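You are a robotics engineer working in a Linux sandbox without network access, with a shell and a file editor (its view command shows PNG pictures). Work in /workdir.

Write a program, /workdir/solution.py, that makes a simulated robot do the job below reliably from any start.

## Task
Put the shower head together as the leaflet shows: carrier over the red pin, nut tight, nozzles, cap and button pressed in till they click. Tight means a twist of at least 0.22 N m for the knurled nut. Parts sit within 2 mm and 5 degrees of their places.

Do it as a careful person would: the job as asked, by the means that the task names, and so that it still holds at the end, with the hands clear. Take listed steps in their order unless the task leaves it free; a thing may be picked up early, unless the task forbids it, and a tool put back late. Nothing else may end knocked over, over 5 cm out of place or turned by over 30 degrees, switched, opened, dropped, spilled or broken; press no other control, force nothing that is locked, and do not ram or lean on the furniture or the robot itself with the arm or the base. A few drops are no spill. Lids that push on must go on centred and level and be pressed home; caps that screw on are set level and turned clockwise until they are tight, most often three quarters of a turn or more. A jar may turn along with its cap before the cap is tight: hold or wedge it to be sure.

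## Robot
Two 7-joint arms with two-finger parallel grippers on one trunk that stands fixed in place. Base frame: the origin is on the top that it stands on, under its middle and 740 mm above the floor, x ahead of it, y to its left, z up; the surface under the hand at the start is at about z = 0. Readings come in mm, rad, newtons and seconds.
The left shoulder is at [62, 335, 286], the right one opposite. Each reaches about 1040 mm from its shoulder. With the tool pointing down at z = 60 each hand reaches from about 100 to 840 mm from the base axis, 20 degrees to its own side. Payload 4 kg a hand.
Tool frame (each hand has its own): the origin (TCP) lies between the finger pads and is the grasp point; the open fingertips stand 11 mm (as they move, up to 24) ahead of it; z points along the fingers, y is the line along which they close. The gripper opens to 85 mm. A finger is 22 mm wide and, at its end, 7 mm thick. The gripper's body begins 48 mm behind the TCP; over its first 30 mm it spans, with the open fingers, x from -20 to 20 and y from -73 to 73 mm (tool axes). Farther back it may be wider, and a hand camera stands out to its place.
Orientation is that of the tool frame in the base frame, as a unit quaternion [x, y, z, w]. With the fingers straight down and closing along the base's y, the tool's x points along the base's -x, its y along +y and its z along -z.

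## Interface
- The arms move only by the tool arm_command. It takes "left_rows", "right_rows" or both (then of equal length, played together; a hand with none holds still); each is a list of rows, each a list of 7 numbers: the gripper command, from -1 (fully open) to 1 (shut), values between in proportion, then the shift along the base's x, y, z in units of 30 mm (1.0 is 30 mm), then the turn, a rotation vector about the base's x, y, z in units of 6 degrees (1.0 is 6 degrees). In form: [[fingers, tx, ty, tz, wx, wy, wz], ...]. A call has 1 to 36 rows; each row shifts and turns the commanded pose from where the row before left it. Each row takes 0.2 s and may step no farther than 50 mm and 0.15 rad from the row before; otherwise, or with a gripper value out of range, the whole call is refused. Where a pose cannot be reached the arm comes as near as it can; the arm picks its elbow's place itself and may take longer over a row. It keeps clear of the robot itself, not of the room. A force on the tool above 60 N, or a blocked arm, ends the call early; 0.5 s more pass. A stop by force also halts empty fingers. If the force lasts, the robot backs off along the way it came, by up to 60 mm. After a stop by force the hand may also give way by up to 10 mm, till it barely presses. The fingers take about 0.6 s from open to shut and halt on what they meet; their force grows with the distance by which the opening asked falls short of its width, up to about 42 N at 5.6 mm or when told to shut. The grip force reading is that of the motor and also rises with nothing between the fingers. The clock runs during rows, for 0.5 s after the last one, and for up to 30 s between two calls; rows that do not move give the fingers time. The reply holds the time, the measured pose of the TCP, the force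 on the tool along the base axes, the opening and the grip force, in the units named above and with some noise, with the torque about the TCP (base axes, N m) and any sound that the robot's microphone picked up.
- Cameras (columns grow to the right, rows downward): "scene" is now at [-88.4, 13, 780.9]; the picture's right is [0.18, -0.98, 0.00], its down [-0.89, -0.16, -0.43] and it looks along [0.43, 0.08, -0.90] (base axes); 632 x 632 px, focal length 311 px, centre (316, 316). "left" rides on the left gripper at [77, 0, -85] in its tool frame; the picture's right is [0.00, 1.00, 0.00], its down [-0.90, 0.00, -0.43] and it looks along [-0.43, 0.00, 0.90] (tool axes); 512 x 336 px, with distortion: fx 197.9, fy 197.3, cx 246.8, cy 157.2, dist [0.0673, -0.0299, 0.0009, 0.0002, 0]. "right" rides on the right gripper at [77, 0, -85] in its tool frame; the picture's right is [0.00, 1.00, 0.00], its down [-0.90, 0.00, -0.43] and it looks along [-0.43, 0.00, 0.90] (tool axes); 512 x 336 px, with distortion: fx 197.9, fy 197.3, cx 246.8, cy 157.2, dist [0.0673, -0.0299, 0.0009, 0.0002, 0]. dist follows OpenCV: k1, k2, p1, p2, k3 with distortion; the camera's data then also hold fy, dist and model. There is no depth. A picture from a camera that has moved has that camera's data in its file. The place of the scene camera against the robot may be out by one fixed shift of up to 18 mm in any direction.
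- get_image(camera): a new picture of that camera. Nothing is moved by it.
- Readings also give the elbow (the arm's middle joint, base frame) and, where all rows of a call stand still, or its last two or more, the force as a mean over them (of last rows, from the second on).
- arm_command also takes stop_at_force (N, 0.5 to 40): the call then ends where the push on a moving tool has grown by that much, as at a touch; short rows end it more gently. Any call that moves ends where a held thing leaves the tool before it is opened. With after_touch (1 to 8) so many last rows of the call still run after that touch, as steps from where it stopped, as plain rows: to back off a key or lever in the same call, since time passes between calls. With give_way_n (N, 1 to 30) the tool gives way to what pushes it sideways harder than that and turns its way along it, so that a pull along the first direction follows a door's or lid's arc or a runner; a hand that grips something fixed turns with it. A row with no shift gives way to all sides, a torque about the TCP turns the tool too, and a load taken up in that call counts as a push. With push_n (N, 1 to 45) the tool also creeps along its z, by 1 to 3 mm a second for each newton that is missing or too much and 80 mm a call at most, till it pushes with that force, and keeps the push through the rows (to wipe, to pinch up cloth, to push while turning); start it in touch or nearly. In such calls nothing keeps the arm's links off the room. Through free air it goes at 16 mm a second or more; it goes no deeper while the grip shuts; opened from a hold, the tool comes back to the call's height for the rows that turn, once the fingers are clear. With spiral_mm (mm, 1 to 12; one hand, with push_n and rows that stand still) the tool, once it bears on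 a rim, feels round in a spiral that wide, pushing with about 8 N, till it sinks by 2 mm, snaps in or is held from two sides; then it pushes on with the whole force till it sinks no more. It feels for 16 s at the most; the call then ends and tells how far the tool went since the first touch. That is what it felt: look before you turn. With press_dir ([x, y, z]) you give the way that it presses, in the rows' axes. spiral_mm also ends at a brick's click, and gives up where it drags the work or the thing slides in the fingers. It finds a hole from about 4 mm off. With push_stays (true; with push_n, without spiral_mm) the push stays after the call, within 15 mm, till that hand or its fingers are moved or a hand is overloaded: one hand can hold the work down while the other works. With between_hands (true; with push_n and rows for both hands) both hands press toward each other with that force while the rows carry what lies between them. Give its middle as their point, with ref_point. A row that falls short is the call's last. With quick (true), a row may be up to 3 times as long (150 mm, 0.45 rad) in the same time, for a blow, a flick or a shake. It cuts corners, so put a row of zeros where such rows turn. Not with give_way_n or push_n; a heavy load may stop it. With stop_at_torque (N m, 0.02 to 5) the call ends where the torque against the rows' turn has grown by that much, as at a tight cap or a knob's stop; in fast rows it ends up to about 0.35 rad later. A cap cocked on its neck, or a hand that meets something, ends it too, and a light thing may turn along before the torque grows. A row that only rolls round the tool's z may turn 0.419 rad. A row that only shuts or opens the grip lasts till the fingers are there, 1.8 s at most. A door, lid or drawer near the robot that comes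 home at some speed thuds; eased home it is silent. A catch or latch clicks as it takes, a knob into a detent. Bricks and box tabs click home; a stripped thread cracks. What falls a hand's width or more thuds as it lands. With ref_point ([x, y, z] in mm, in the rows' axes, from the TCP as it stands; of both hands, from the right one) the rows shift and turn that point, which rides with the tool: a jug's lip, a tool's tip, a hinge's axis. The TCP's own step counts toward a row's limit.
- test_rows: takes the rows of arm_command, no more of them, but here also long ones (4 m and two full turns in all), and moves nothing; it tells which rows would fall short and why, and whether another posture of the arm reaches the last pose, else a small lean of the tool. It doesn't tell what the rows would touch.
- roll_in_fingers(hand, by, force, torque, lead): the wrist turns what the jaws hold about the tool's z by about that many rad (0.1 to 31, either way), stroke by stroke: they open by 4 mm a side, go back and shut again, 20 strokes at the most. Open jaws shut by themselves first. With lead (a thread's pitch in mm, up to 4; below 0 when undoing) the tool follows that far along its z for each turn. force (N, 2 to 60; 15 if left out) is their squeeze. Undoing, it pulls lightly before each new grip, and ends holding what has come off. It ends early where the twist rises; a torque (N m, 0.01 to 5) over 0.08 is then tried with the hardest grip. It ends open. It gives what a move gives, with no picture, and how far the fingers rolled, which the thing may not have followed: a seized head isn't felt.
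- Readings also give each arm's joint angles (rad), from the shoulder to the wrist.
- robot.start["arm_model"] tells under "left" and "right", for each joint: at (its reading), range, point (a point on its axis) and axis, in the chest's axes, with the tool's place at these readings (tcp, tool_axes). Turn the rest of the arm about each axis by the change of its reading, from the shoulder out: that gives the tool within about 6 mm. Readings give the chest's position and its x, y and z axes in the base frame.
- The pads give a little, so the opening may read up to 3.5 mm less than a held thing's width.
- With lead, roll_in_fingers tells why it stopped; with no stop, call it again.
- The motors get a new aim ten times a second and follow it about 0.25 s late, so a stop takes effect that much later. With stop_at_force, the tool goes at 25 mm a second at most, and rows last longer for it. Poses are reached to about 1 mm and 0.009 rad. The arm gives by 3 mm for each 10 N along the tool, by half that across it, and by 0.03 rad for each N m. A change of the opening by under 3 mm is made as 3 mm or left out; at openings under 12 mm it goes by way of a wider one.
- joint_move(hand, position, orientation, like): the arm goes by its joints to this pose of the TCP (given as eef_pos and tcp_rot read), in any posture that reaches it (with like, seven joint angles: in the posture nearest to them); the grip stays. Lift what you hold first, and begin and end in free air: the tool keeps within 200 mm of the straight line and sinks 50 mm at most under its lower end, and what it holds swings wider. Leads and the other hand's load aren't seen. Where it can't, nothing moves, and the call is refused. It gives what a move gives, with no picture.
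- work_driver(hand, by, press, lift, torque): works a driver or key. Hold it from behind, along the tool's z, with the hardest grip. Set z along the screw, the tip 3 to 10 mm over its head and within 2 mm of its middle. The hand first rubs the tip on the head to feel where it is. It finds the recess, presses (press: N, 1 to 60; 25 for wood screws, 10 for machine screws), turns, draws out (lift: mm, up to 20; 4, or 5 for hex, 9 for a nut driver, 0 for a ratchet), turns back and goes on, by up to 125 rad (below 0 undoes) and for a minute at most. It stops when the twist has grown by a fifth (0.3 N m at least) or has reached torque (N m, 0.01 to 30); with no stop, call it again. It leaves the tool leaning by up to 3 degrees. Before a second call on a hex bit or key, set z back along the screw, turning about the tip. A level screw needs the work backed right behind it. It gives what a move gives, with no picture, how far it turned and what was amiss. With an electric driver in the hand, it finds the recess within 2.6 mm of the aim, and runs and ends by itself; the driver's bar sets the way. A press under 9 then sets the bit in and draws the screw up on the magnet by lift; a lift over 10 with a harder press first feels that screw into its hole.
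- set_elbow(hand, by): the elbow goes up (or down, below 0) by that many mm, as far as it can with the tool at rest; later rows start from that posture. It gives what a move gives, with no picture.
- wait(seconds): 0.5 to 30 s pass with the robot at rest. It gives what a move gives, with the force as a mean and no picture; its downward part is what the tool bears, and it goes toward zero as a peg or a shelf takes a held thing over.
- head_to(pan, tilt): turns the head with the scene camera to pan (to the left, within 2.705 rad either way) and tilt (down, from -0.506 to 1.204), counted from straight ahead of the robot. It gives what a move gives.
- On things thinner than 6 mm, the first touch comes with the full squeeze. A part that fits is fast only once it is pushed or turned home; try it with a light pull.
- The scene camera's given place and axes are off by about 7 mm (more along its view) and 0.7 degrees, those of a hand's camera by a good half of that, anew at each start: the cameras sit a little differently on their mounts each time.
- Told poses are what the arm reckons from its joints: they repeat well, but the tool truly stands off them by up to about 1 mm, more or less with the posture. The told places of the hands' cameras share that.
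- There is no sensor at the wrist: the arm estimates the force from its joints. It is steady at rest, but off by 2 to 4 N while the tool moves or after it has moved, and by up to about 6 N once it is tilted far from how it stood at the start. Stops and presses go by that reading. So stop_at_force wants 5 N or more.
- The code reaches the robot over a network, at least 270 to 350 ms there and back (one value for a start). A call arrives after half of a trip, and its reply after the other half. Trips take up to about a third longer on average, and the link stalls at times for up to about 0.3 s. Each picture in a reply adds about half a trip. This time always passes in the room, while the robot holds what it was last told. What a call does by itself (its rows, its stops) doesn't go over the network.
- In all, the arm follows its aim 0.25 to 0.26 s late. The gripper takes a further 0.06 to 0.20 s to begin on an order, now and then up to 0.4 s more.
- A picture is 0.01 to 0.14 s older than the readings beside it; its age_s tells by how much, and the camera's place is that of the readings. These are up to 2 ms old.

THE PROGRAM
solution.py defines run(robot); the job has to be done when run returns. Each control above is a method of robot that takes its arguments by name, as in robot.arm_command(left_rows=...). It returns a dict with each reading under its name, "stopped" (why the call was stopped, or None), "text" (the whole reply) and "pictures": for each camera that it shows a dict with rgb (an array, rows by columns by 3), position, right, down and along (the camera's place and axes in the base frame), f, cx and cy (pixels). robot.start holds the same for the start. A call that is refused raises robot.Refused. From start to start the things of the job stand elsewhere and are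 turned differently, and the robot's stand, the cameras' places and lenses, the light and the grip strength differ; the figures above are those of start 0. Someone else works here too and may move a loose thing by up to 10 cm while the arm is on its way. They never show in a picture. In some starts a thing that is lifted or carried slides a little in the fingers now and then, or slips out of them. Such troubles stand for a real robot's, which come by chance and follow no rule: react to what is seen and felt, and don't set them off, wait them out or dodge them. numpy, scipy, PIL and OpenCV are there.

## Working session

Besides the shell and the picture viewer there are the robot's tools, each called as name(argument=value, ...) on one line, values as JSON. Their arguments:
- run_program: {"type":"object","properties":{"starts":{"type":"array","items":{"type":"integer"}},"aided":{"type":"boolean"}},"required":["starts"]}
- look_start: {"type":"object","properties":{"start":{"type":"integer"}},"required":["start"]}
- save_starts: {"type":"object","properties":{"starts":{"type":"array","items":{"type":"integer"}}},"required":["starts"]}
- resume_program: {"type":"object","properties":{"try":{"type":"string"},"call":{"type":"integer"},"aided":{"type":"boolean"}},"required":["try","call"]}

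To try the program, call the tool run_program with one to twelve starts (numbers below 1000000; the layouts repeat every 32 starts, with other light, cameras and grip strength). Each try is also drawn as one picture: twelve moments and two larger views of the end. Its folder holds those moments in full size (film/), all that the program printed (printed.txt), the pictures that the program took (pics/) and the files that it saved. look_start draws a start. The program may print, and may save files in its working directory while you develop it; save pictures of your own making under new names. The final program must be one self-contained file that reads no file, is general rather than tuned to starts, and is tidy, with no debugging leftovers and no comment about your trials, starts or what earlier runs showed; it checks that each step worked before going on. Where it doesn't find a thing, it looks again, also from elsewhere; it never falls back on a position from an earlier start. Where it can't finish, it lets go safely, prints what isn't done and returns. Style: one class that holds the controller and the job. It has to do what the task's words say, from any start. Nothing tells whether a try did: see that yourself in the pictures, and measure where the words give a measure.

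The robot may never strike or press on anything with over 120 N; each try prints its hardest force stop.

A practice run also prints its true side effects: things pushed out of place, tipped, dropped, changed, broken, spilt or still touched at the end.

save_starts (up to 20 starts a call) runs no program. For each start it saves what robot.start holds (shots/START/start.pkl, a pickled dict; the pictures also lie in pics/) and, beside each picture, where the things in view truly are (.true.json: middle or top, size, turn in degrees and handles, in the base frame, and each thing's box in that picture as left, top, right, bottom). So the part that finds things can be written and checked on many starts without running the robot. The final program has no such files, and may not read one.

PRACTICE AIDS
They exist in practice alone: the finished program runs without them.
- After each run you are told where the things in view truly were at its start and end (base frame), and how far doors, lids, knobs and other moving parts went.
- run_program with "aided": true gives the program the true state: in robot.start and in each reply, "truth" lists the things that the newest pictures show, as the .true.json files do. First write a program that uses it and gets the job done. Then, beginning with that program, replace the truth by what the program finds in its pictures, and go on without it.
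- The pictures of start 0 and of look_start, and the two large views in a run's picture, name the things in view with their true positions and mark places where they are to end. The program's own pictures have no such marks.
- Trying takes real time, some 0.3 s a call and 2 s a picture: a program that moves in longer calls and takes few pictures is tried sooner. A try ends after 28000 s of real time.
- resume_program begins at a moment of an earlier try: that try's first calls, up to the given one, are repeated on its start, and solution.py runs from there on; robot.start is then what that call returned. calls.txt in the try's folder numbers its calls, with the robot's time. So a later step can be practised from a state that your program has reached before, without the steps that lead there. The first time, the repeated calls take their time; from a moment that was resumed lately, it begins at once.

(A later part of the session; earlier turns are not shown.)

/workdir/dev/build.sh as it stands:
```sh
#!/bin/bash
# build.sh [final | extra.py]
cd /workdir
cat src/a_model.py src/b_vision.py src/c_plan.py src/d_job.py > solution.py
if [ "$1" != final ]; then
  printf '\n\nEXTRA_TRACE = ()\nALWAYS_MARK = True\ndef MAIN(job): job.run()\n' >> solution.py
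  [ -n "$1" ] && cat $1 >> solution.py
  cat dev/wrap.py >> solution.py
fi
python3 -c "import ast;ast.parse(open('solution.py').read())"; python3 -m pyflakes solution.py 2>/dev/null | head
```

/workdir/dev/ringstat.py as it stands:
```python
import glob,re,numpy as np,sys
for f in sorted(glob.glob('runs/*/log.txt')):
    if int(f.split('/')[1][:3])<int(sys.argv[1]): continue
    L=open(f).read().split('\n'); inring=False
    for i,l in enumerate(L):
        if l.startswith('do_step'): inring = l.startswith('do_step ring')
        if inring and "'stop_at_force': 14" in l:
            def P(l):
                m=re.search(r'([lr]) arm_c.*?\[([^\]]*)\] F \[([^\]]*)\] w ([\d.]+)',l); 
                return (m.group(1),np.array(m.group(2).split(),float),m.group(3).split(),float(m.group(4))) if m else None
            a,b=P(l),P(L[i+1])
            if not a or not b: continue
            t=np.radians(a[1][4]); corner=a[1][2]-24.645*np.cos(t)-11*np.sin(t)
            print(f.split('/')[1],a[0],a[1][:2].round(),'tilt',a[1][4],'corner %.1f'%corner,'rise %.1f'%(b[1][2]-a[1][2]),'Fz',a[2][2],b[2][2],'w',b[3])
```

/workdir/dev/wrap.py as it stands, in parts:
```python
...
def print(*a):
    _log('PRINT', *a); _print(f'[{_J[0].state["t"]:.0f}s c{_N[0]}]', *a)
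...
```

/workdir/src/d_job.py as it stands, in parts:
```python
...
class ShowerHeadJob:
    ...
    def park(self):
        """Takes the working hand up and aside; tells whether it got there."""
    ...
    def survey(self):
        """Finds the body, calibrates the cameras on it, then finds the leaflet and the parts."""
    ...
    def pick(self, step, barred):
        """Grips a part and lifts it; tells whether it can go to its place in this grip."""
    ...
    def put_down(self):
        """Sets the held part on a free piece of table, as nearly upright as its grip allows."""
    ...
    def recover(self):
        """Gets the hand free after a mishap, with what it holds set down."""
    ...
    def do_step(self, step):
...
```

run_program(starts=[18,50,82,15,47,17,20,21,5,8,16,19], aided=true)

```text
start 18: the program ran to its end; ended at 142 s after 53 calls; force stops 0; side effects: none; picture: runs/044_start18/film.png
truly, at the start (base frame, mm): water filter middle [503.0, 188.0, 10.0], turned 124.0 degrees; flow limiter middle [467.0, -64.0, 7.0], turned 79.0 degrees; sealing ring middle [795.0, -74.0, 15.0], turned 172.0 degrees; nozzle carrier middle [783.0, 138.0, 11.0], turned 75.0 degrees; spray face middle [974.0, 177.0, 14.0], turned 59.0 degrees; rain nozzle middle [241.0, 99.0, 9.0], turned -168.0 degrees; jet nozzle middle [318.0, -90.0, 9.0], turned -88.0 degrees; rain nozzle middle [359.0, -225.0, 9.0], turned 23.0 degrees; jet nozzle middle [488.0, -115.0, 9.0], turned 156.0 degrees; rain nozzle middle [659.0, -142.0, 9.0], turned 91.0 degrees; jet nozzle middle [465.0, 8.0, 9.0], turned -119.0 degrees; knurled nut middle [163.0, -53.0, 6.0], turned -73.0 degrees; trim cap middle [427.0, 99.0, 7.0], turned 8.0 degrees; mode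 button middle [394.0, -136.0, 8.0], turned 23.0 degrees; leaflet middle [703.0, -311.0, 133.0], turned 167.0 degrees
truly, at the end (base frame, mm): water filter middle [503.0, 188.0, 10.0], turned 124.0 degrees; flow limiter middle [467.0, -64.0, 7.0], turned 79.0 degrees; sealing ring middle [600.0, 35.0, 43.0], turned -144.0 degrees; nozzle carrier middle [783.0, 138.0, 11.0], turned 75.0 degrees; spray face middle [974.0, 177.0, 14.0], turned 59.0 degrees; rain nozzle middle [241.0, 99.0, 9.0], turned -168.0 degrees; jet nozzle middle [318.0, -90.0, 9.0], turned -88.0 degrees; rain nozzle middle [359.0, -225.0, 9.0], turned 23.0 degrees; jet nozzle middle [488.0, -115.0, 9.0], turned 156.0 degrees; rain nozzle middle [659.0, -142.0, 9.0], turned 91.0 degrees; jet nozzle middle [465.0, 8.0, 9.0], turned -119.0 degrees; knurled nut middle [163.0, -53.0, 6.0], turned -73.0 degrees; trim cap middle [427.0, 99.0, 7.0], turned 8.0 degrees; mode button middle [394.0, -136.0, 8.0], turned 23.0 degrees
sim 142s calls 53 pics 16 cpu 10s

start 50: the program ran to its end; ended at 146 s after 53 calls; force stops 0; side effects: none; picture: runs/044_start50/film.png
truly, at the start (base frame, mm): water filter middle [503.0, 188.0, 10.0], turned 124.0 degrees; flow limiter middle [467.0, -64.0, 7.0], turned 79.0 degrees; sealing ring middle [795.0, -74.0, 15.0], turned 172.0 degrees; nozzle carrier middle [783.0, 138.0, 11.0], turned 75.0 degrees; spray face middle [974.0, 177.0, 14.0], turned 59.0 degrees; rain nozzle middle [241.0, 99.0, 9.0], turned -168.0 degrees; jet nozzle middle [318.0, -90.0, 9.0], turned -88.0 degrees; rain nozzle middle [359.0, -225.0, 9.0], turned 23.0 degrees; jet nozzle middle [488.0, -115.0, 9.0], turned 156.0 degrees; rain nozzle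 middle [659.0, -142.0, 9.0], turned 91.0 degrees; jet nozzle middle [465.0, 8.0, 9.0], turned -119.0 degrees; knurled nut middle [163.0, -53.0, 6.0], turned -73.0 degrees; trim cap middle [427.0, 99.0, 7.0], turned 8.0 degrees; mode button middle [394.0, -136.0, 8.0], turned 23.0 degrees; leaflet middle [703.0, -311.0, 133.0], turned 167.0 degrees; ring rest middle [795.0, -74.0, 6.0], turned 172.0 degrees
truly, at the end (base frame, mm): water filter middle [503.0, 188.0, 10.0], turned 124.0 degrees; flow limiter middle [467.0, -64.0, 7.0], turned 79.0 degrees; sealing ring middle [600.0, 35.0, 43.0], turned -143.0 degrees; nozzle carrier middle [783.0, 138.0, 11.0], turned 75.0 degrees; spray face middle [974.0, 177.0, 14.0], turned 59.0 degrees; rain nozzle middle [241.0, 99.0, 9.0], turned -168.0 degrees; jet nozzle middle [318.0, -90.0, 9.0], turned -88.0 degrees; rain nozzle middle [359.0, -225.0, 9.0], turned 23.0 degrees; jet nozzle middle [488.0, -115.0, 9.0], turned 156.0 degrees; rain nozzle middle [659.0, -142.0, 9.0], turned 91.0 degrees; jet nozzle middle [465.0, 8.0, 9.0], turned -119.0 degrees; knurled nut middle [163.0, -53.0, 6.0], turned -73.0 degrees; trim cap middle [427.0, 99.0, 7.0], turned 8.0 degrees; mode button middle [394.0, -136.0, 8.0], turned 23.0 degrees
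sim 146s calls 53 pics 16 cpu 10s

start 82: the program ran to its end; ended at 141 s after 53 calls; force stops 0; side effects: none; picture: runs/044_start82/film.png
truly, at the start (base frame, mm): water filter middle [503.0, 188.0, 10.0], turned 124.0 degrees; flow limiter middle [467.0, -64.0, 7.0], turned 79.0 degrees; sealing ring middle [795.0, -74.0, 15.0], turned 172.0 degrees; nozzle carrier middle [783.0, 138.0, 11.0], turned 75.0 degrees; spray face middle [974.0, 177.0, 14.0], turned 59.0 degrees; rain nozzle middle [241.0, 99.0, 9.0], turned -168.0 degrees; jet nozzle middle [318.0, -90.0, 9.0], turned -88.0 degrees; rain nozzle middle [359.0, -225.0, 9.0], turned 23.0 degrees; jet nozzle middle [488.0, -115.0, 9.0], turned 156.0 degrees; rain nozzle middle [659.0, -142.0, 9.0], turned 91.0 degrees; jet nozzle middle [465.0, 8.0, 9.0], turned -119.0 degrees; knurled nut middle [163.0, -53.0, 6.0], turned -73.0 degrees; trim cap middle [427.0, 99.0, 7.0], turned 8.0 degrees; mode button middle [394.0, -136.0, 8.0], turned 23.0 degrees
truly, at the end (base frame, mm): water filter middle [503.0, 188.0, 10.0], turned 124.0 degrees; flow limiter middle [467.0, -64.0, 7.0], turned 79.0 degrees; sealing ring middle [600.0, 35.0, 43.0], turned -143.0 degrees; nozzle carrier middle [783.0, 138.0, 11.0], turned 75.0 degrees; spray face middle [974.0, 177.0, 14.0], turned 59.0 degrees; rain nozzle middle [241.0, 99.0, 9.0], turned -168.0 degrees; jet nozzle middle [318.0, -90.0, 9.0], turned -88.0 degrees; rain nozzle middle [359.0, -225.0, 9.0], turned 23.0 degrees; jet nozzle middle [488.0, -115.0, 9.0], turned 156.0 degrees; rain nozzle middle [659.0, -142.0, 9.0], turned 91.0 degrees; jet nozzle middle [465.0, 8.0, 9.0], turned -119.0 degrees; knurled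 nut middle [163.0, -53.0, 6.0], turned -73.0 degrees; trim cap middle [427.0, 99.0, 7.0], turned 8.0 degrees; mode button middle [394.0, -136.0, 8.0], turned 23.0 degrees
sim 141s calls 53 pics 16 cpu 10s

start 15: the program ran to its end; ended at 149 s after 53 calls; force stops 0; side effects: none; picture: runs/044_start15/film.png
truly, at the start (base frame, mm): water filter middle [489.0, 172.0, 10.0], turned 165.0 degrees; flow limiter middle [392.0, 159.0, 7.0], turned -108.0 degrees; sealing ring middle [824.0, 7.0, 15.0], turned 177.0 degrees; nozzle carrier middle [757.0, 206.0, 11.0], turned -48.0 degrees; spray face middle [1022.0, 114.0, 14.0], turned 61.0 degrees; rain nozzle middle [586.0, 152.0, 9.0], turned -154.0 degrees; jet nozzle middle [202.0, -13.0, 9.0], turned 164.0 degrees; rain nozzle middle [314.0, 136.0, 9.0], turned -173.0 degrees; jet nozzle middle [276.0, -20.0, 9.0], turned -156.0 degrees; rain nozzle middle [667.0, -182.0, 9.0], turned 177.0 degrees; jet nozzle middle [297.0, 183.0, 9.0], turned 21.0 degrees; knurled nut middle [395.0, -55.0, 6.0], turned 4.0 degrees; trim cap middle [468.0, -5.0, 7.0], turned -2.0 degrees; mode button middle [446.0, 103.0, 8.0], turned -133.0 degrees; leaflet middle [551.0, -340.0, 133.0], turned 174.0 degrees
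truly, at the end (base frame, mm): water filter middle [489.0, 172.0, 10.0], turned 165.0 degrees; flow limiter middle [392.0, 159.0, 7.0], turned -108.0 degrees; sealing ring middle [600.0, 35.0, 43.0], turned 116.0 degrees; nozzle carrier middle [757.0, 206.0, 11.0], turned -48.0 degrees; spray face middle [1022.0, 114.0, 14.0], turned 61.0 degrees; rain nozzle middle [586.0, 152.0, 9.0], turned -154.0 degrees; jet nozzle middle [202.0, -13.0, 9.0], turned 164.0 degrees; rain nozzle middle [314.0, 136.0, 9.0], turned -173.0 degrees; jet nozzle middle [276.0, -20.0, 9.0], turned -156.0 degrees; rain nozzle middle [667.0, -182.0, 9.0], turned 177.0 degrees; jet nozzle middle [297.0, 183.0, 9.0], turned 21.0 degrees; knurled nut middle [395.0, -55.0, 6.0], turned 4.0 degrees; trim cap middle [468.0, -5.0, 7.0], turned -2.0 degrees; mode button middle [446.0, 103.0, 8.0], turned -133.0 degrees
sim 149s calls 53 pics 17 cpu 12s

start 47: the program ran to its end; ended at 165 s after 62 calls; force stops 0; side effects: none; picture: runs/044_start47/film.png
truly, at the start (base frame, mm): water filter middle [489.0, 172.0, 10.0], turned 165.0 degrees; flow limiter middle [392.0, 159.0, 7.0], turned -108.0 degrees; sealing ring middle [824.0, 7.0, 15.0], turned 177.0 degrees; nozzle carrier middle [757.0, 206.0, 11.0], turned -48.0 degrees; spray face middle [1022.0, 114.0, 14.0], turned 61.0 degrees; rain nozzle middle [586.0, 152.0, 9.0], turned -154.0 degrees; jet nozzle middle [202.0, -13.0, 9.0], turned 164.0 degrees; rain nozzle middle [314.0, 136.0, 9.0], turned -173.0 degrees; jet nozzle middle [276.0, -20.0, 9.0], turned -156.0 degrees; rain nozzle middle [667.0, -182.0, 9.0], turned 177.0 degrees; jet nozzle middle [297.0, 183.0, 9.0], turned 21.0 degrees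; knurled nut middle [395.0, -55.0, 6.0], turned 4.0 degrees; trim cap middle [468.0, -5.0, 7.0], turned -2.0 degrees; mode button middle [446.0, 103.0, 8.0], turned -133.0 degrees; leaflet middle [551.0, -340.0, 133.0], turned 174.0 degrees
truly, at the end (base frame, mm): water filter middle [489.0, 172.0, 10.0], turned 165.0 degrees; flow limiter middle [392.0, 159.0, 7.0], turned -108.0 degrees; sealing ring middle [600.0, 35.0, 43.0], turned 116.0 degrees; nozzle carrier middle [757.0, 206.0, 11.0], turned -48.0 degrees; spray face middle [1022.0, 114.0, 14.0], turned 61.0 degrees; rain nozzle middle [586.0, 152.0, 9.0], turned -154.0 degrees; jet nozzle middle [202.0, -13.0, 9.0], turned 164.0 degrees; rain nozzle middle [314.0, 136.0, 9.0], turned -173.0 degrees; jet nozzle middle [276.0, -20.0, 9.0], turned -156.0 degrees; rain nozzle middle [667.0, -182.0, 9.0], turned 177.0 degrees; jet nozzle middle [297.0, 183.0, 9.0], turned 21.0 degrees; knurled nut middle [395.0, -55.0, 6.0], turned 4.0 degrees; trim cap middle [468.0, -5.0, 7.0], turned -2.0 degrees; mode button middle [446.0, 103.0, 8.0], turned -133.0 degrees
sim 164s calls 62 pics 21 cpu 14s

start 17: the program ran to its end; ended at 144 s after 54 calls; force stops 0; side effects: none; picture: runs/044_start17/film.png
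truly, at the start (base frame, mm): water filter middle [444.0, -45.0, 10.0], turned 79.0 degrees; flow limiter middle [302.0, -20.0, 7.0], turned 81.0 degrees; sealing ring middle [769.0, -96.0, 15.0], turned -178.0 degrees; nozzle carrier middle [791.0, 127.0, 11.0], turned 133.0 degrees; spray face middle [944.0, -116.0, 14.0], turned 26.0 degrees; rain nozzle middle [446.0, 219.0, 9.0], turned -142.0 degrees; jet nozzle middle [373.0, -45.0, 9.0], turned -68.0 degrees; rain nozzle middle [245.0, -56.0, 9.0], turned 13.0 degrees; jet nozzle middle [600.0, 199.0, 9.0], turned -40.0 degrees; rain nozzle middle [450.0, 56.0, 9.0], turned 150.0 degrees; jet nozzle middle [450.0, 116.0, 9.0], turned 5.0 degrees; knurled nut middle [254.0, 48.0, 6.0], turned -113.0 degrees; trim cap middle [503.0, -144.0, 7.0], turned -47.0 degrees; mode button middle [344.0, 99.0, 8.0], turned -155.0 degrees; leaflet middle [553.0, -299.0, 133.0], turned -177.0 degrees
truly, at the end (base frame, mm): water filter middle [444.0, -45.0, 10.0], turned 79.0 degrees; flow limiter middle [302.0, -20.0, 7.0], turned 81.0 degrees; sealing ring middle [600.0, 36.0, 43.0], turned 137.0 degrees; nozzle carrier middle [791.0, 127.0, 11.0], turned 133.0 degrees; spray face middle [944.0, -116.0, 14.0], turned 26.0 degrees; rain nozzle middle [446.0, 219.0, 9.0], turned -142.0 degrees; jet nozzle middle [373.0, -45.0, 9.0], turned -68.0 degrees; rain nozzle middle [245.0, -56.0, 9.0], turned 13.0 degrees; jet nozzle middle [600.0, 199.0, 9.0], turned -40.0 degrees; rain nozzle middle [450.0, 56.0, 9.0], turned 150.0 degrees; jet nozzle middle [450.0, 116.0, 9.0], turned 5.0 degrees; knurled nut middle [254.0, 48.0, 6.0], turned -113.0 degrees; trim cap middle [503.0, -144.0, 7.0], turned -47.0 degrees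; mode button middle [344.0, 99.0, 8.0], turned -155.0 degrees
sim 144s calls 54 pics 16 cpu 9s

start 20: the program ran to its end; ended at 138 s after 53 calls; force stops 0; side effects: none; picture: runs/044_start20/film.png
truly, at the start (base frame, mm): water filter middle [410.0, 28.0, 10.0], turned -48.0 degrees; flow limiter middle [407.0, -17.0, 7.0], turned 26.0 degrees; sealing ring middle [803.0, -56.0, 15.0], turned -149.0 degrees; nozzle carrier middle [633.0, 239.0, 11.0], turned 165.0 degrees; spray face middle [821.0, 167.0, 14.0], turned -90.0 degrees; rain nozzle middle [209.0, 72.0, 9.0], turned -75.0 degrees; jet nozzle middle [482.0, -24.0, 9.0], turned 48.0 degrees; rain nozzle middle [389.0, 105.0, 9.0], turned 84.0 degrees; jet nozzle middle [466.0, 158.0, 9.0], turned -18.0 degrees; rain nozzle middle [330.0, 277.0, 9.0], turned 62.0 degrees; jet nozzle middle [433.0, 249.0, 9.0], turned -31.0 degrees; knurled nut middle [407.0, -132.0, 6.0], turned 131.0 degrees; trim cap middle [285.0, -46.0, 7.0], turned 24.0 degrees; mode button middle [458.0, 61.0, 8.0], turned 113.0 degrees; leaflet middle [736.0, -277.0, 133.0], turned 179.0 degrees
truly, at the end (base frame, mm): water filter middle [410.0, 28.0, 10.0], turned -48.0 degrees; flow limiter middle [407.0, -17.0, 7.0], turned 26.0 degrees; sealing ring middle [599.0, 35.0, 43.0], turned -134.0 degrees; nozzle carrier middle [633.0, 239.0, 11.0], turned 165.0 degrees; spray face middle [821.0, 167.0, 14.0], turned -90.0 degrees; rain nozzle middle [209.0, 72.0, 9.0], turned -75.0 degrees; jet nozzle middle [482.0, -24.0, 9.0], turned 48.0 degrees; rain nozzle middle [389.0, 105.0, 9.0], turned 84.0 degrees; jet nozzle middle [466.0, 158.0, 9.0], turned -18.0 degrees; rain nozzle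 middle [330.0, 277.0, 9.0], turned 62.0 degrees; jet nozzle middle [433.0, 249.0, 9.0], turned -31.0 degrees; knurled nut middle [407.0, -132.0, 6.0], turned 131.0 degrees; trim cap middle [285.0, -46.0, 7.0], turned 24.0 degrees; mode button middle [458.0, 61.0, 8.0], turned 113.0 degrees
sim 138s calls 53 pics 16 cpu 10s

start 21: the program ran to its end; ended at 149 s after 54 calls; force stops 0; side effects: none; picture: runs/044_start21/film.png
truly, at the start (base frame, mm): water filter middle [310.0, -48.0, 10.0], turned 30.0 degrees; flow limiter middle [440.0, 187.0, 7.0], turned 24.0 degrees; sealing ring middle [771.0, -74.0, 15.0], turned -176.0 degrees; nozzle carrier middle [752.0, 134.0, 11.0], turned 49.0 degrees; spray face middle [997.0, 44.0, 14.0], turned 164.0 degrees; rain nozzle middle [399.0, 17.0, 9.0], turned -96.0 degrees; jet nozzle middle [392.0, -149.0, 9.0], turned -61.0 degrees; rain nozzle middle [567.0, 228.0, 9.0], turned -135.0 degrees; jet nozzle middle [497.0, 158.0, 9.0], turned 167.0 degrees; rain nozzle middle [671.0, -89.0, 9.0], turned 63.0 degrees; jet nozzle middle [338.0, -202.0, 9.0], turned 23.0 degrees; knurled nut middle [276.0, 87.0, 6.0], turned -69.0 degrees; trim cap middle [419.0, 128.0, 7.0], turned 2.0 degrees; mode button middle [403.0, -43.0, 8.0], turned -112.0 degrees; leaflet middle [688.0, -284.0, 133.0], turned 179.0 degrees; ring rest middle [771.0, -74.0, 6.0], turned -176.0 degrees
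truly, at the end (base frame, mm): water filter middle [310.0, -48.0, 10.0], turned 30.0 degrees; flow limiter middle [440.0, 187.0, 7.0], turned 24.0 degrees; sealing ring middle [600.0, 35.0, 43.0], turned 139.0 degrees; nozzle carrier middle [752.0, 134.0, 11.0], turned 49.0 degrees; spray face middle [997.0, 44.0, 14.0], turned 164.0 degrees; rain nozzle middle [399.0, 17.0, 9.0], turned -96.0 degrees; jet nozzle middle [392.0, -149.0, 9.0], turned -61.0 degrees; rain nozzle middle [567.0, 228.0, 9.0], turned -135.0 degrees; jet nozzle middle [497.0, 158.0, 9.0], turned 167.0 degrees; rain nozzle middle [671.0, -89.0, 9.0], turned 63.0 degrees; jet nozzle middle [338.0, -202.0, 9.0], turned 23.0 degrees; knurled nut middle [276.0, 87.0, 6.0], turned -69.0 degrees; trim cap middle [419.0, 128.0, 7.0], turned 2.0 degrees; mode button middle [403.0, -43.0, 8.0], turned -112.0 degrees
sim 148s calls 54 pics 16 cpu 10s

start 5: the program ran to its end; ended at 145 s after 54 calls; force stops 0; side effects: none; picture: runs/044_start5/film.png
truly, at the start (base frame, mm): water filter middle [433.0, 70.0, 10.0], turned 160.0 degrees; flow limiter middle [546.0, -76.0, 7.0], turned -93.0 degrees; sealing ring middle [763.0, -105.0, 15.0], turned 180.0 degrees; nozzle carrier middle [773.0, 70.0, 11.0], turned -147.0 degrees; spray face middle [986.0, -47.0, 14.0], turned 117.0 degrees; rain nozzle middle [218.0, 78.0, 9.0], turned 111.0 degrees; jet nozzle middle [420.0, 178.0, 9.0], turned 69.0 degrees; rain nozzle middle [334.0, 132.0, 9.0], turned 100.0 degrees; jet nozzle middle [645.0, 184.0, 9.0], turned 90.0 degrees; rain nozzle middle [304.0, -54.0, 9.0], turned -119.0 degrees; jet nozzle middle [451.0, 10.0, 9.0], turned -134.0 degrees; knurled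 nut middle [455.0, -111.0, 6.0], turned 152.0 degrees; trim cap middle [301.0, -178.0, 7.0], turned -49.0 degrees; mode button middle [350.0, -73.0, 8.0], turned -40.0 degrees; leaflet middle [615.0, -306.0, 133.0], turned -176.0 degrees
truly, at the end (base frame, mm): water filter middle [433.0, 70.0, 10.0], turned 160.0 degrees; flow limiter middle [546.0, -76.0, 7.0], turned -93.0 degrees; sealing ring middle [600.0, 36.0, 43.0], turned 135.0 degrees; nozzle carrier middle [773.0, 70.0, 11.0], turned -147.0 degrees; spray face middle [986.0, -47.0, 14.0], turned 117.0 degrees; rain nozzle middle [218.0, 78.0, 9.0], turned 111.0 degrees; jet nozzle middle [420.0, 178.0, 9.0], turned 69.0 degrees; rain nozzle middle [334.0, 132.0, 9.0], turned 100.0 degrees; jet nozzle middle [645.0, 184.0, 9.0], turned 90.0 degrees; rain nozzle middle [304.0, -54.0, 9.0], turned -119.0 degrees; jet nozzle middle [451.0, 10.0, 9.0], turned -134.0 degrees; knurled nut middle [455.0, -111.0, 6.0], turned 152.0 degrees; trim cap middle [301.0, -178.0, 7.0], turned -49.0 degrees; mode button middle [350.0, -73.0, 8.0], turned -40.0 degrees
sim 145s calls 54 pics 16 cpu 10s

start 8: the program ran to its end; ended at 144 s after 54 calls; force stops 0; side effects: none; picture: runs/044_start8/film.png
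truly, at the start (base frame, mm): water filter middle [494.0, -128.0, 10.0], turned -79.0 degrees; flow limiter middle [286.0, -29.0, 7.0], turned 43.0 degrees; sealing ring middle [776.0, -69.0, 15.0], turned -172.0 degrees; nozzle carrier middle [783.0, 114.0, 11.0], turned -152.0 degrees; spray face middle [1004.0, -14.0, 14.0], turned -93.0 degrees; rain nozzle middle [329.0, -4.0, 9.0], turned -91.0 degrees; jet nozzle middle [620.0, 155.0, 9.0], turned 114.0 degrees; rain nozzle middle [206.0, -45.0, 9.0], turned 163.0 degrees; jet nozzle middle [325.0, 142.0, 9.0], turned 40.0 degrees; rain nozzle middle [429.0, -22.0, 9.0], turned -56.0 degrees; jet nozzle middle [441.0, -108.0, 9.0], turned -2.0 degrees; knurled nut middle [483.0, 149.0, 6.0], turned 63.0 degrees; trim cap middle [409.0, 36.0, 7.0], turned -19.0 degrees; mode button middle [323.0, 199.0, 8.0], turned 33.0 degrees; leaflet middle [672.0, -284.0, 133.0], turned -175.0 degrees
truly, at the end (base frame, mm): water filter middle [494.0, -128.0, 10.0], turned -79.0 degrees; flow limiter middle [286.0, -29.0, 7.0], turned 43.0 degrees; sealing ring middle [600.0, 35.0, 43.0], turned 128.0 degrees; nozzle carrier middle [783.0, 114.0, 11.0], turned -152.0 degrees; spray face middle [1004.0, -14.0, 14.0], turned -93.0 degrees; rain nozzle middle [329.0, -4.0, 9.0], turned -91.0 degrees; jet nozzle middle [620.0, 155.0, 9.0], turned 114.0 degrees; rain nozzle middle [206.0, -45.0, 9.0], turned 163.0 degrees; jet nozzle middle [325.0, 142.0, 9.0], turned 40.0 degrees; rain nozzle middle [429.0, -22.0, 9.0], turned -56.0 degrees; jet nozzle middle [441.0, -108.0, 9.0], turned -2.0 degrees; knurled nut middle [483.0, 149.0, 6.0], turned 63.0 degrees; trim cap middle [409.0, 36.0, 7.0], turned -19.0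 degrees; mode button middle [323.0, 199.0, 8.0], turned 33.0 degrees
sim 143s calls 54 pics 16 cpu 9s

start 16: the program ran to its end; ended at 146 s after 53 calls; force stops 0; side effects: none; picture: runs/044_start16/film.png
truly, at the start (base frame, mm): water filter middle [299.0, -126.0, 10.0], turned -20.0 degrees; flow limiter middle [293.0, -169.0, 7.0], turned 146.0 degrees; sealing ring middle [287.0, 183.0, 15.0], turned -70.0 degrees; nozzle carrier middle [82.0, 185.0, 11.0], turned -179.0 degrees; spray face middle [311.0, 393.0, 14.0], turned -134.0 degrees; rain nozzle middle [387.0, -215.0, 9.0], turned 34.0 degrees; jet nozzle middle [457.0, -111.0, 9.0], turned 161.0 degrees; rain nozzle middle [427.0, -69.0, 9.0], turned 35.0 degrees; jet nozzle middle [345.0, -143.0, 9.0], turned 134.0 degrees; rain nozzle middle [223.0, -172.0, 9.0], turned -48.0 degrees; jet nozzle middle [256.0, -317.0, 9.0], turned -22.0 degrees; knurled nut middle [424.0, -267.0, 6.0], turned -7.0 degrees; trim cap middle [52.0, -95.0, 7.0], turned -122.0 degrees; mode button middle [223.0, -216.0, 8.0], turned -87.0 degrees; leaflet middle [623.0, -52.0, 133.0], turned -82.0 degrees; ring rest middle [287.0, 183.0, 6.0], turned -70.0 degrees
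truly, at the end (base frame, mm): water filter middle [299.0, -126.0, 10.0], turned -20.0 degrees; flow limiter middle [293.0, -169.0, 7.0], turned 146.0 degrees; sealing ring middle [265.0, 0.0, 43.0], turned -40.0 degrees; nozzle carrier middle [82.0, 185.0, 11.0], turned -179.0 degrees; spray face middle [311.0, 393.0, 14.0], turned -134.0 degrees; rain nozzle middle [387.0, -215.0, 9.0], turned 34.0 degrees; jet nozzle middle [457.0, -111.0, 9.0], turned 161.0 degrees; rain nozzle middle [427.0, -69.0, 9.0], turned 35.0 degrees; jet nozzle middle [345.0, -143.0, 9.0], turned 134.0 degrees; rain nozzle middle [223.0, -172.0, 9.0], turned -48.0 degrees; jet nozzle middle [256.0, -317.0, 9.0], turned -22.0 degrees; knurled nut middle [424.0, -267.0, 6.0], turned -7.0 degrees; trim cap middle [52.0, -95.0, 7.0], turned -122.0 degrees; mode button middle [223.0, -216.0, 8.0], turned -87.0 degrees
sim 145s calls 53 pics 17 cpu 10s

start 19: the program ran to its end; ended at 144 s after 53 calls; force stops 0; side effects: none; picture: runs/044_start19/film.png
truly, at the start (base frame, mm): water filter middle [388.0, -93.0, 10.0], turned 86.0 degrees; flow limiter middle [230.0, -169.0, 7.0], turned -176.0 degrees; sealing ring middle [462.0, 220.0, 15.0], turned -67.0 degrees; nozzle carrier middle [211.0, 228.0, 11.0], turned -30.0 degrees; spray face middle [511.0, 405.0, 14.0], turned -171.0 degrees; rain nozzle middle [489.0, -66.0, 9.0], turned -153.0 degrees; jet nozzle middle [313.0, -59.0, 9.0], turned 4.0 degrees; rain nozzle middle [203.0, -87.0, 9.0], turned 80.0 degrees; jet nozzle middle [453.0, -13.0, 9.0], turned 0.0 degrees; rain nozzle middle [322.0, -265.0, 9.0], turned -27.0 degrees; jet nozzle middle [144.0, -39.0, 9.0], turned -135.0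 degrees; knurled nut middle [507.0, -161.0, 6.0], turned 136.0 degrees; trim cap middle [370.0, -213.0, 7.0], turned -126.0 degrees; mode button middle [406.0, -29.0, 8.0], turned -41.0 degrees; leaflet middle [687.0, 21.0, 133.0], turned -96.0 degrees; ring rest middle [462.0, 220.0, 6.0], turned -67.0 degrees
truly, at the end (base frame, mm): water filter middle [388.0, -93.0, 10.0], turned 86.0 degrees; flow limiter middle [230.0, -169.0, 7.0], turned -176.0 degrees; sealing ring middle [315.0, 50.0, 43.0], turned -53.0 degrees; nozzle carrier middle [211.0, 228.0, 11.0], turned -30.0 degrees; spray face middle [511.0, 405.0, 14.0], turned -171.0 degrees; rain nozzle middle [489.0, -66.0, 9.0], turned -153.0 degrees; jet nozzle middle [313.0, -59.0, 9.0], turned 4.0 degrees; rain nozzle middle [203.0, -87.0, 9.0], turned 80.0 degrees; jet nozzle middle [453.0, -13.0, 9.0], turned 0.0 degrees; rain nozzle middle [322.0, -265.0, 9.0], turned -27.0 degrees; jet nozzle middle [144.0, -39.0, 9.0], turned -135.0 degrees; knurled nut middle [507.0, -161.0, 6.0], turned 136.0 degrees; trim cap middle [370.0, -213.0, 7.0], turned -126.0 degrees; mode button middle [406.0, -29.0, 8.0], turned -41.0 degrees
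sim 144s calls 53 pics 17 cpu 10s
```

```bash
cd /workdir && python3 dev/ringstat.py 44; for s in 18 15 47 20 21; do echo == $s; awk '/insert ring/,/^park/' runs/044_start$s/log.txt | cut -c1-150 | grep -v "    fit.*q" | tail -11;  awk '/check_seat ring/,/^park/' runs/044_start$s/log.txt | grep fit; done; grep -h -A2 "check_seat ring" runs/044_*/log.txt | grep fit; awk '/do_step ring/,/insert ring/' runs/044_start47/log.txt | cut -c1-170
```

```text
044_start15 l [819.  69.] tilt 22.0 corner 10.0 rise -0.1 Fz -2 -2 w 5.3
044_start16 l [345. 199.] tilt 0.1 corner 11.4 rise 0.0 Fz 0 -1 w 6.5
044_start17 r [707. -97.] tilt 0.2 corner 10.9 rise 0.4 Fz 1 1 w 6.8
044_start18 r [ 776. -133.] tilt 7.9 corner 9.0 rise 1.2 Fz 0 2 w 6.1
044_start19 l [409. 189.] tilt 0.2 corner 11.5 rise -0.2 Fz 2 2 w 5.9
044_start20 r [771.  -4.] tilt 15.1 corner 9.7 rise 0.0 Fz 3 3 w 6.3
044_start21 r [709. -74.] tilt 0.1 corner 11.6 rise 0.4 Fz 1 2 w 6.5
044_start47 l [820.  69.] tilt 21.9 corner 10.0 rise 0.5 Fz 2 2 w 5.5
044_start5 r [ 701. -106.] tilt 0.1 corner 10.9 rise 0.4 Fz -1 0 w 6.8
044_start50 r [ 776. -135.] tilt 8.0 corner 9.6 rise -0.2 Fz -1 0 w 6.5
044_start8 r [716. -86.] tilt 0.2 corner 10.9 rise 0.5 Fz 0 0 w 6.0
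044_start82 r [ 778. -133.] tilt 8.1 corner 9.6 rise 0.2 Fz 2 2 w 6.5
== 18
    true -1.1 0.8 3.5 4
  c45 130s r arm_c  [621.3 -26.3 134.2  28.8  11.3] F [-2  3  1] w 5.5    err [ 0.  -0.2 -0.8]
  c46 132s r arm_c  [627.8 -20.2  80.9  28.9  11.2] F [0 1 2] w 5.5    err [-0.3  0.2  0.6]
  c47 133s r arm_c  [627.7 -20.4  74.4  28.9  11.2] F [0 2 3] w 5.5    err [-0.4 -0.   0.1]
  c48 134s r arm_c  [628.4 -19.9  72.7  28.9  11.2] F [-2  1  4] w 5.5    err [0.3 0.5 0.1]
  c49 135s r arm_c  [628.3 -19.9  72.8  28.9  11.2] F [-2  1  4] w 11.9   
  c50 136s r arm_c  [628.  -20.6  97.8  28.9  11.2] F [-1  2  2] w 11.9    err [-0.1 -0.2  0.2]
  c51 138s r arm_c  [621.7 -25.  135.   28.9  11.2] F [-2  2 -2] w 11.9    err [-0.7  0.1  0. ]
check_seat ring
  c52 look right #15
park
    fit [-0.17  0.44  1.29 -1.9  -1.05 -0.02] q0.78
== 15
    true -3.3 -0.4 0.2 0
  c45 136s l arm_c  [639.1  85.  135.6 -55.9  22.7] F [1 2 0] w 5.3    err [-0.6 -0.5  0.6]
  c46 138s l arm_c  [650.3  70.1  80.8 -55.9  22.7] F [0 0 0] w 5.3    err [ 0.1 -0.2  0.2]
  c47 139s l arm_c  [650.4  69.9  74.9 -55.8  22.6] F [2 1 1] w 5.3    err [ 0.2 -0.4  0.3]
  c48 140s l arm_c  [650.3  69.9  72.5 -56.   22.5] F [1 1 0] w 5.3    err [ 0.1 -0.4 -0.5]
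  c49 141s l arm_c  [650.2  69.8  72.7 -55.9  22.6] F [1 1 1] w 12.0   
  c50 143s l arm_c  [650.1  69.9  97.7 -55.9  22.6] F [1 2 1] w 12.0    err [-0.1 -0.4 -0.3]
  c51 144s l arm_c  [641.1  83.9 134.7 -55.8  22.6] F [0 1 0] w 12.0    err [-0.3  1.  -0.3]
check_seat ring
  c52 look left #16
park
    fit [-0.57 -0.49  1.22  0.87 -0.98  0.04] q0.78
== 47
    true -3.7 -0.5 2.0 3
  c54 152s l arm_c  [644.5  86.3 135.4 -56.6  22.5] F [-1 -2 -1] w 5.5    err [0.5 0.2 0.4]
  c55 154s l arm_c  [651.8  69.1  81.2 -56.7  22.5] F [ 0 -1 -2] w 5.5    err [-0.5 -0.6  0.4]
  c56 155s l arm_c  [652.5  69.8  75.  -56.6  22.5] F [-1  0  3] w 5.5    err [0.2 0.1 0.2]
  c57 156s l arm_c  [652.4  69.8  73.7 -56.7  22.5] F [-2 -1  2] w 5.5    err [0.1 0.1 0.3]
  c58 157s l arm_c  [652.   69.7  72.9 -56.7  22.5] F [-2 -1  3] w 12.0   
  c59 159s l arm_c  [652.3  69.4  98.1 -56.7  22.5] F [-1 -1 -1] w 12.0    err [ 0.  -0.3 -0.3]
  c60 160s l arm_c  [645.2  83.3 134.5 -56.6  22.5] F [-1 -2 -2] w 12.0    err [-0.2 -0.  -0.5]
check_seat ring
  c61 look left #20
park
    fit [-0.68 -0.55  1.32  0.44 -1.23 -0.07] q0.83
== 20
    true 1.7 -0.2 -0.9 1
  c45 127s r arm_c  [546.3  66.2 134.7  44.3  15.3] F [-1 -1  2] w 6.3    err [ 0.2  0.4 -0.3]
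  c46 128s r arm_c  [554.5  75.9  79.8  44.3  15.3] F [ 0 -1  3] w 6.3    err [0.3 0.7 0.1]
  c47 129s r arm_c  [554.2  75.5  73.6  44.3  15.2] F [ 0 -1  3] w 6.3    err [-0.   0.3 -0.1]
  c48 130s r arm_c  [554.2  75.4  72.4  44.3  15.2] F [ 0 -1  2] w 6.3    err [-0.   0.2 -0.5]
  c49 132s r arm_c  [554.2  75.3  72.4  44.3  15.2] F [ 0 -1  2] w 12.8   
  c50 133s r arm_c  [554.8  75.6  98.2  44.3  15.3] F [ 0 -1  1] w 12.8    err [0.6 0.4 0.3]
  c51 134s r arm_c  [547.1  67.4 134.9  44.3  15.3] F [ 0 -1  1] w 12.8    err [-0.5 -0.1 -0.1]
check_seat ring
  c52 look right #15
park
    fit [-0.04  0.31  1.48  1.31 -1.16  0.28] q0.78
== 21
    true -0.9 -0.1 -0.4 1
  c46 136s r arm_c  [557.1  77.5 135.   46.3   0.7] F [ 0 -1  0] w 6.5    err [0.3 0.1 0. ]
  c47 137s r arm_c  [556.3  78.1  80.   46.3   0.7] F [1 1 2] w 6.5    err [-0.   0.2  0. ]
  c48 138s r arm_c  [556.7  78.1  73.8  46.3   0.7] F [1 0 1] w 6.5    err [ 0.4  0.2 -0.2]
  c49 140s r arm_c  [556.6  77.5  70.8  46.3   0.7] F [ 3 -1  0] w 6.5    err [ 0.3 -0.4 -0. ]
  c50 141s r arm_c  [556.4  77.9  70.9  46.3   0.7] F [3 0 1] w 12.7   
  c51 142s r arm_c  [556.3  77.7  96.3  46.3   0.7] F [ 2 -1  1] w 12.7    err [-0.  -0.2  0.5]
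  c52 144s r arm_c  [556.5  77.3 135.1  46.2   0.7] F [ 3 -1  0] w 12.7    err [-0.2 -0.1  0.1]
check_seat ring
  c53 look right #15
park
    fit [ 0.01  0.37  1.95 -0.37 -2.67  0.18] q0.78
    fit [-0.57 -0.49  1.22  0.87 -0.98  0.04] q0.78
    fit [-1.04 -0.03  0.78  0.74 -0.68 -0.36] q0.86
    fit [-0.3   0.27  0.66  1.06 -0.32 -0.21] q0.83
    fit [-0.17  0.44  1.29 -1.9  -1.05 -0.02] q0.78
    fit [-0.04  0.21  0.67 -0.37 -1.23  0.06] q0.91
    fit [-0.04  0.31  1.48  1.31 -1.16  0.28] q0.78
    fit [ 0.01  0.37  1.95 -0.37 -2.67  0.18] q0.78
    fit [-0.68 -0.55  1.32  0.44 -1.23 -0.07] q0.83
    fit [-0.12  0.32  1.04  1.37 -0.16  0.06] q0.81
    fit [-0.92  0.39  0.52 -1.54 -1.16  0.1 ] q0.85
    fit [-0.48 -0.22  0.47  0.87 -0.32 -0.2 ] q0.86
    fit [-0.06  0.25  1.   -0.91 -1.28  0.05] q0.84
do_step ring
pick ring
park
  c32 101s l arm_c  [609.7  -4.4 150.  101.2   0.1] F [-1 -1 -2] w 85.2    err [ 0.1 -0.1  0. ]
  c33 109s l joint  [500.4 329.7 599.9   0.1  39.9] F [-2 -4  1] w 85.2 q [ 0.  -0.1  0.   1.2  0.   1.3 -0. ]  
  c34 look scene #13
    seen carr(754,211) spra(1028,121) jet (190,-15) jet (265,-21) jet (285,186) rain(305,139) nut(386,-57) butt(439,106) cap(461,-7) cap(485,177) rain(582,155) rain(667,-
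look_at 
  c35 114s l joint  [331.3 -20.7 305.2 -52.    0.1] F [-1 -2  1] w 85.2 q [ 0.9  0.3 -0.1  1.5  0.   1.3 -0. ]  
  c36 look left #14
    seen jet (202,-12) jet (275,-19) jet (297,185) rain(314,139) nut(395,-55) cap(392,159) butt(447,104) cap(468,-5) cap(490,175) rain(587,153) known 13
look_at 
  c37 117s l joint  [324.6 171.9 305.2 -31.1   0.1] F [-2 -2  1] w 85.2 q [ 0.6  0.   0.1  1.9 -0.   1.3  0. ]  
  c38 look left #15
    seen jet (201,-13) jet (275,-20) jet (296,184) rain(314,136) cap(392,160) known 13
look_at 
  c39 122s l joint  [574.7 -27.1 304.5 -34.6   0.1] F [-3  1  0] w 85.2 q [ 0.6  0.9 -0.   0.6  0.   1.7 -0. ]  
  c40 look left #16
    seen ring(827,11) carr(757,205) jet (295,185) rain(312,139) nut(395,-54) cap(392,160) butt(445,105) cap(469,-4) cap(488,175) rain(585,156) known 14
  c41 125s l arm_c  [574.7 -28.1 304.9 -34.6   0.3] F [-3  1  0] w 19.2   
  c42 129s l joint  [757.6  -6.5 135.4 -44.8  22.2] F [-2 -2 -1] w 19.2 q [ 0.4  1.  -0.   0.8 -0.1  1.   0.5]  
  c43 look left #17
    seen ring(825,7) rain(666,-182) known 14
    fit [-0.53  0.33  0.    0.    0.    0.  ] q0.96
  c44 134s l joint  [790.8  68.7 134.8  -0.   21.9] F [ 0 -2  0] w 19.2 q [ 0.4  1.   0.   0.8  0.1  1.  -0.5]  
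  c45 look left #18
    seen ring(823,7) carr(755,205) known 14
    fit [0.47 0.25 0.   0.   0.   0.  ] q0.78
  c46 137s l arm_c  [790.1  68.6 134.7  -0.   21.9] F [ 0 -1  0] w 19.2    err [-0.1  0.1 -0.3]
  c47 138s l arm_c  [820.2  68.4  59.5  -0.   21.9] F [-2 -3  0] w 19.2    err [ 0.5 -0.1  0.5]
  c48 140s l arm_c {'stop_at_force': 14} [819.9  69.   37.   -0.   21.9] F [ 0 -3  2] w 19.2    err [0.2 0.5 0. ]
  c49 142s l arm_c  [819.9  68.9  37.5   0.1  21.9] F [ 0 -2  2] w 5.5   
  c50 143s l arm_c  [820.   68.4  61.8  -0.   21.9] F [-2  0 -1] w 5.5    err [ 0.3 -0.1 -0.2]
  c51 145s l arm_c  [790.5  68.3 135.2  -0.   21.9] F [-1 -3  0] w 5.5    err [ 0.3 -0.2  0.2]
insert ring
```

```bash
cd /workdir && cat > dev/x_ring2.py <<'EOF'

def MAIN(job):
    job.survey()
    job.remaining = job.remaining[2:]
    step = job.remaining[0]
    try:
        for hand in ('right', 'left', 'right'):
            other = 'left' if hand == 'right' else 'right'
            orig = pose_cost
            globals()['pose_cost'] = lambda h, *a: orig(h, *a) + 500 * (h == other)
            try:
                job.pick(step, [])
                job.put_down()
            except RuntimeError as e:
                print('trouble', e); job.recover()
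            globals()['pose_cost'] = orig
        job.do_step(step)
    except RuntimeError as e:
        print('Stopped', e)
    job.park()
EOF
dev/build.sh dev/x_ring2.py
```

```text
(no output)
```

run_program(starts=[18,47,16], aided=true)

```text
start 18: the program ran to its end; ended at 219 s after 101 calls; force stops 0; side effects: none; picture: runs/045_start18/film.png
truly, at the start (base frame, mm): water filter middle [503.0, 188.0, 10.0], turned 124.0 degrees; flow limiter middle [467.0, -64.0, 7.0], turned 79.0 degrees; sealing ring middle [795.0, -74.0, 15.0], turned 172.0 degrees; nozzle carrier middle [783.0, 138.0, 11.0], turned 75.0 degrees; spray face middle [974.0, 177.0, 14.0], turned 59.0 degrees; rain nozzle middle [241.0, 99.0, 9.0], turned -168.0 degrees; jet nozzle middle [318.0, -90.0, 9.0], turned -88.0 degrees; rain nozzle middle [359.0, -225.0, 9.0], turned 23.0 degrees; jet nozzle middle [488.0, -115.0, 9.0], turned 156.0 degrees; rain nozzle middle [659.0, -142.0, 9.0], turned 91.0 degrees; jet nozzle middle [465.0, 8.0, 9.0], turned -119.0 degrees; knurled nut middle [163.0, -53.0, 6.0], turned -73.0 degrees; trim cap middle [427.0, 99.0, 7.0], turned 8.0 degrees; mode button middle [394.0, -136.0, 8.0], turned 23.0 degrees; leaflet middle [703.0, -311.0, 133.0], turned 167.0 degrees
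truly, at the end (base frame, mm): water filter middle [503.0, 188.0, 10.0], turned 124.0 degrees; sealing ring middle [600.0, 35.0, 43.0], turned 162.0 degrees; nozzle carrier middle [783.0, 138.0, 11.0], turned 75.0 degrees; spray face middle [974.0, 177.0, 14.0], turned 59.0 degrees; rain nozzle middle [241.0, 99.0, 9.0], turned -168.0 degrees; jet nozzle middle [318.0, -90.0, 9.0], turned -88.0 degrees; rain nozzle middle [359.0, -225.0, 9.0], turned 23.0 degrees; jet nozzle middle [488.0, -115.0, 9.0], turned 156.0 degrees; rain nozzle middle [659.0, -142.0, 9.0], turned 91.0 degrees; jet nozzle middle [465.0, 8.0, 9.0], turned -119.0 degrees; knurled nut middle [163.0, -53.0, 6.0], turned -73.0 degrees; trim cap middle [427.0, 99.0, 7.0], turned 8.0 degrees; mode button middle [394.0, -136.0, 8.0], turned 23.0 degrees
[155s c59] trouble the fingers did not get the ring
sim 219s calls 101 pics 22 cpu 15s

start 47: the program ran to its end; ended at 256 s after 116 calls; force stops 0; side effects: none; picture: runs/045_start47/film.png
truly, at the start (base frame, mm): water filter middle [489.0, 172.0, 10.0], turned 165.0 degrees; flow limiter middle [392.0, 159.0, 7.0], turned -108.0 degrees; sealing ring middle [824.0, 7.0, 15.0], turned 177.0 degrees; nozzle carrier middle [757.0, 206.0, 11.0], turned -48.0 degrees; spray face middle [1022.0, 114.0, 14.0], turned 61.0 degrees; rain nozzle middle [586.0, 152.0, 9.0], turned -154.0 degrees; jet nozzle middle [202.0, -13.0, 9.0], turned 164.0 degrees; rain nozzle middle [314.0, 136.0, 9.0], turned -173.0 degrees; jet nozzle middle [276.0, -20.0, 9.0], turned -156.0 degrees; rain nozzle middle [667.0, -182.0, 9.0], turned 177.0 degrees; jet nozzle middle [297.0, 183.0, 9.0], turned 21.0 degrees; knurled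 nut middle [395.0, -55.0, 6.0], turned 4.0 degrees; trim cap middle [468.0, -5.0, 7.0], turned -2.0 degrees; mode button middle [446.0, 103.0, 8.0], turned -133.0 degrees; leaflet middle [551.0, -340.0, 133.0], turned 174.0 degrees
truly, at the end (base frame, mm): water filter middle [489.0, 172.0, 10.0], turned 165.0 degrees; flow limiter middle [392.0, 159.0, 7.0], turned -108.0 degrees; sealing ring middle [600.0, 35.0, 43.0], turned -78.0 degrees; nozzle carrier middle [757.0, 206.0, 11.0], turned -48.0 degrees; spray face middle [1022.0, 114.0, 14.0], turned 61.0 degrees; rain nozzle middle [586.0, 152.0, 9.0], turned -154.0 degrees; jet nozzle middle [202.0, -13.0, 9.0], turned 164.0 degrees; rain nozzle middle [314.0, 136.0, 9.0], turned -173.0 degrees; jet nozzle middle [276.0, -20.0, 9.0], turned -156.0 degrees; rain nozzle middle [667.0, -182.0, 9.0], turned 177.0 degrees; jet nozzle middle [297.0, 183.0, 9.0], turned 21.0 degrees; knurled nut middle [395.0, -55.0, 6.0], turned 4.0 degrees; trim cap middle [468.0, -5.0, 7.0], turned -2.0 degrees; mode button middle [446.0, 103.0, 8.0], turned -133.0 degrees
sim 255s calls 116 pics 28 cpu 18s

start 16: the program ran to its end; ended at 392 s after 178 calls; force stops 0; side effects: none; picture: runs/045_start16/film.png
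truly, at the start (base frame, mm): water filter middle [299.0, -126.0, 10.0], turned -20.0 degrees; flow limiter middle [293.0, -169.0, 7.0], turned 146.0 degrees; sealing ring middle [287.0, 183.0, 15.0], turned -70.0 degrees; nozzle carrier middle [82.0, 185.0, 11.0], turned -179.0 degrees; spray face middle [311.0, 393.0, 14.0], turned -134.0 degrees; rain nozzle middle [387.0, -215.0, 9.0], turned 34.0 degrees; jet nozzle middle [457.0, -111.0, 9.0], turned 161.0 degrees; rain nozzle middle [427.0, -69.0, 9.0], turned 35.0 degrees; jet nozzle middle [345.0, -143.0, 9.0], turned 134.0 degrees; rain nozzle middle [223.0, -172.0, 9.0], turned -48.0 degrees; jet nozzle middle [256.0, -317.0, 9.0], turned -22.0 degrees; knurled nut middle [424.0, -267.0, 6.0], turned -7.0 degrees; trim cap middle [52.0, -95.0, 7.0], turned -122.0 degrees; mode button middle [223.0, -216.0, 8.0], turned -87.0 degrees; leaflet middle [623.0, -52.0, 133.0], turned -82.0 degrees; ring rest middle [287.0, 183.0, 6.0], turned -70.0 degrees
truly, at the end (base frame, mm): water filter middle [299.0, -126.0, 10.0], turned -20.0 degrees; flow limiter middle [293.0, -169.0, 7.0], turned 146.0 degrees; sealing ring middle [265.0, 0.0, 43.0], turned -79.0 degrees; nozzle carrier middle [82.0, 185.0, 11.0], turned -179.0 degrees; spray face middle [311.0, 393.0, 14.0], turned -134.0 degrees; rain nozzle middle [387.0, -215.0, 9.0], turned 34.0 degrees; jet nozzle middle [457.0, -111.0, 9.0], turned 161.0 degrees; rain nozzle middle [427.0, -69.0, 9.0], turned 35.0 degrees; jet nozzle middle [345.0, -143.0, 9.0], turned 134.0 degrees; rain nozzle middle [223.0, -172.0, 9.0], turned -48.0 degrees; jet nozzle middle [256.0, -317.0, 9.0], turned -22.0 degrees; knurled nut middle [424.0, -267.0, 6.0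], turned -7.0 degrees; trim cap middle [52.0, -95.0, 7.0], turned -122.0 degrees; mode button middle [223.0, -216.0, 8.0], turned -87.0 degrees
[189s c74] trouble the ring is not where it was seen
sim 392s calls 178 pics 64 cpu 50s
```

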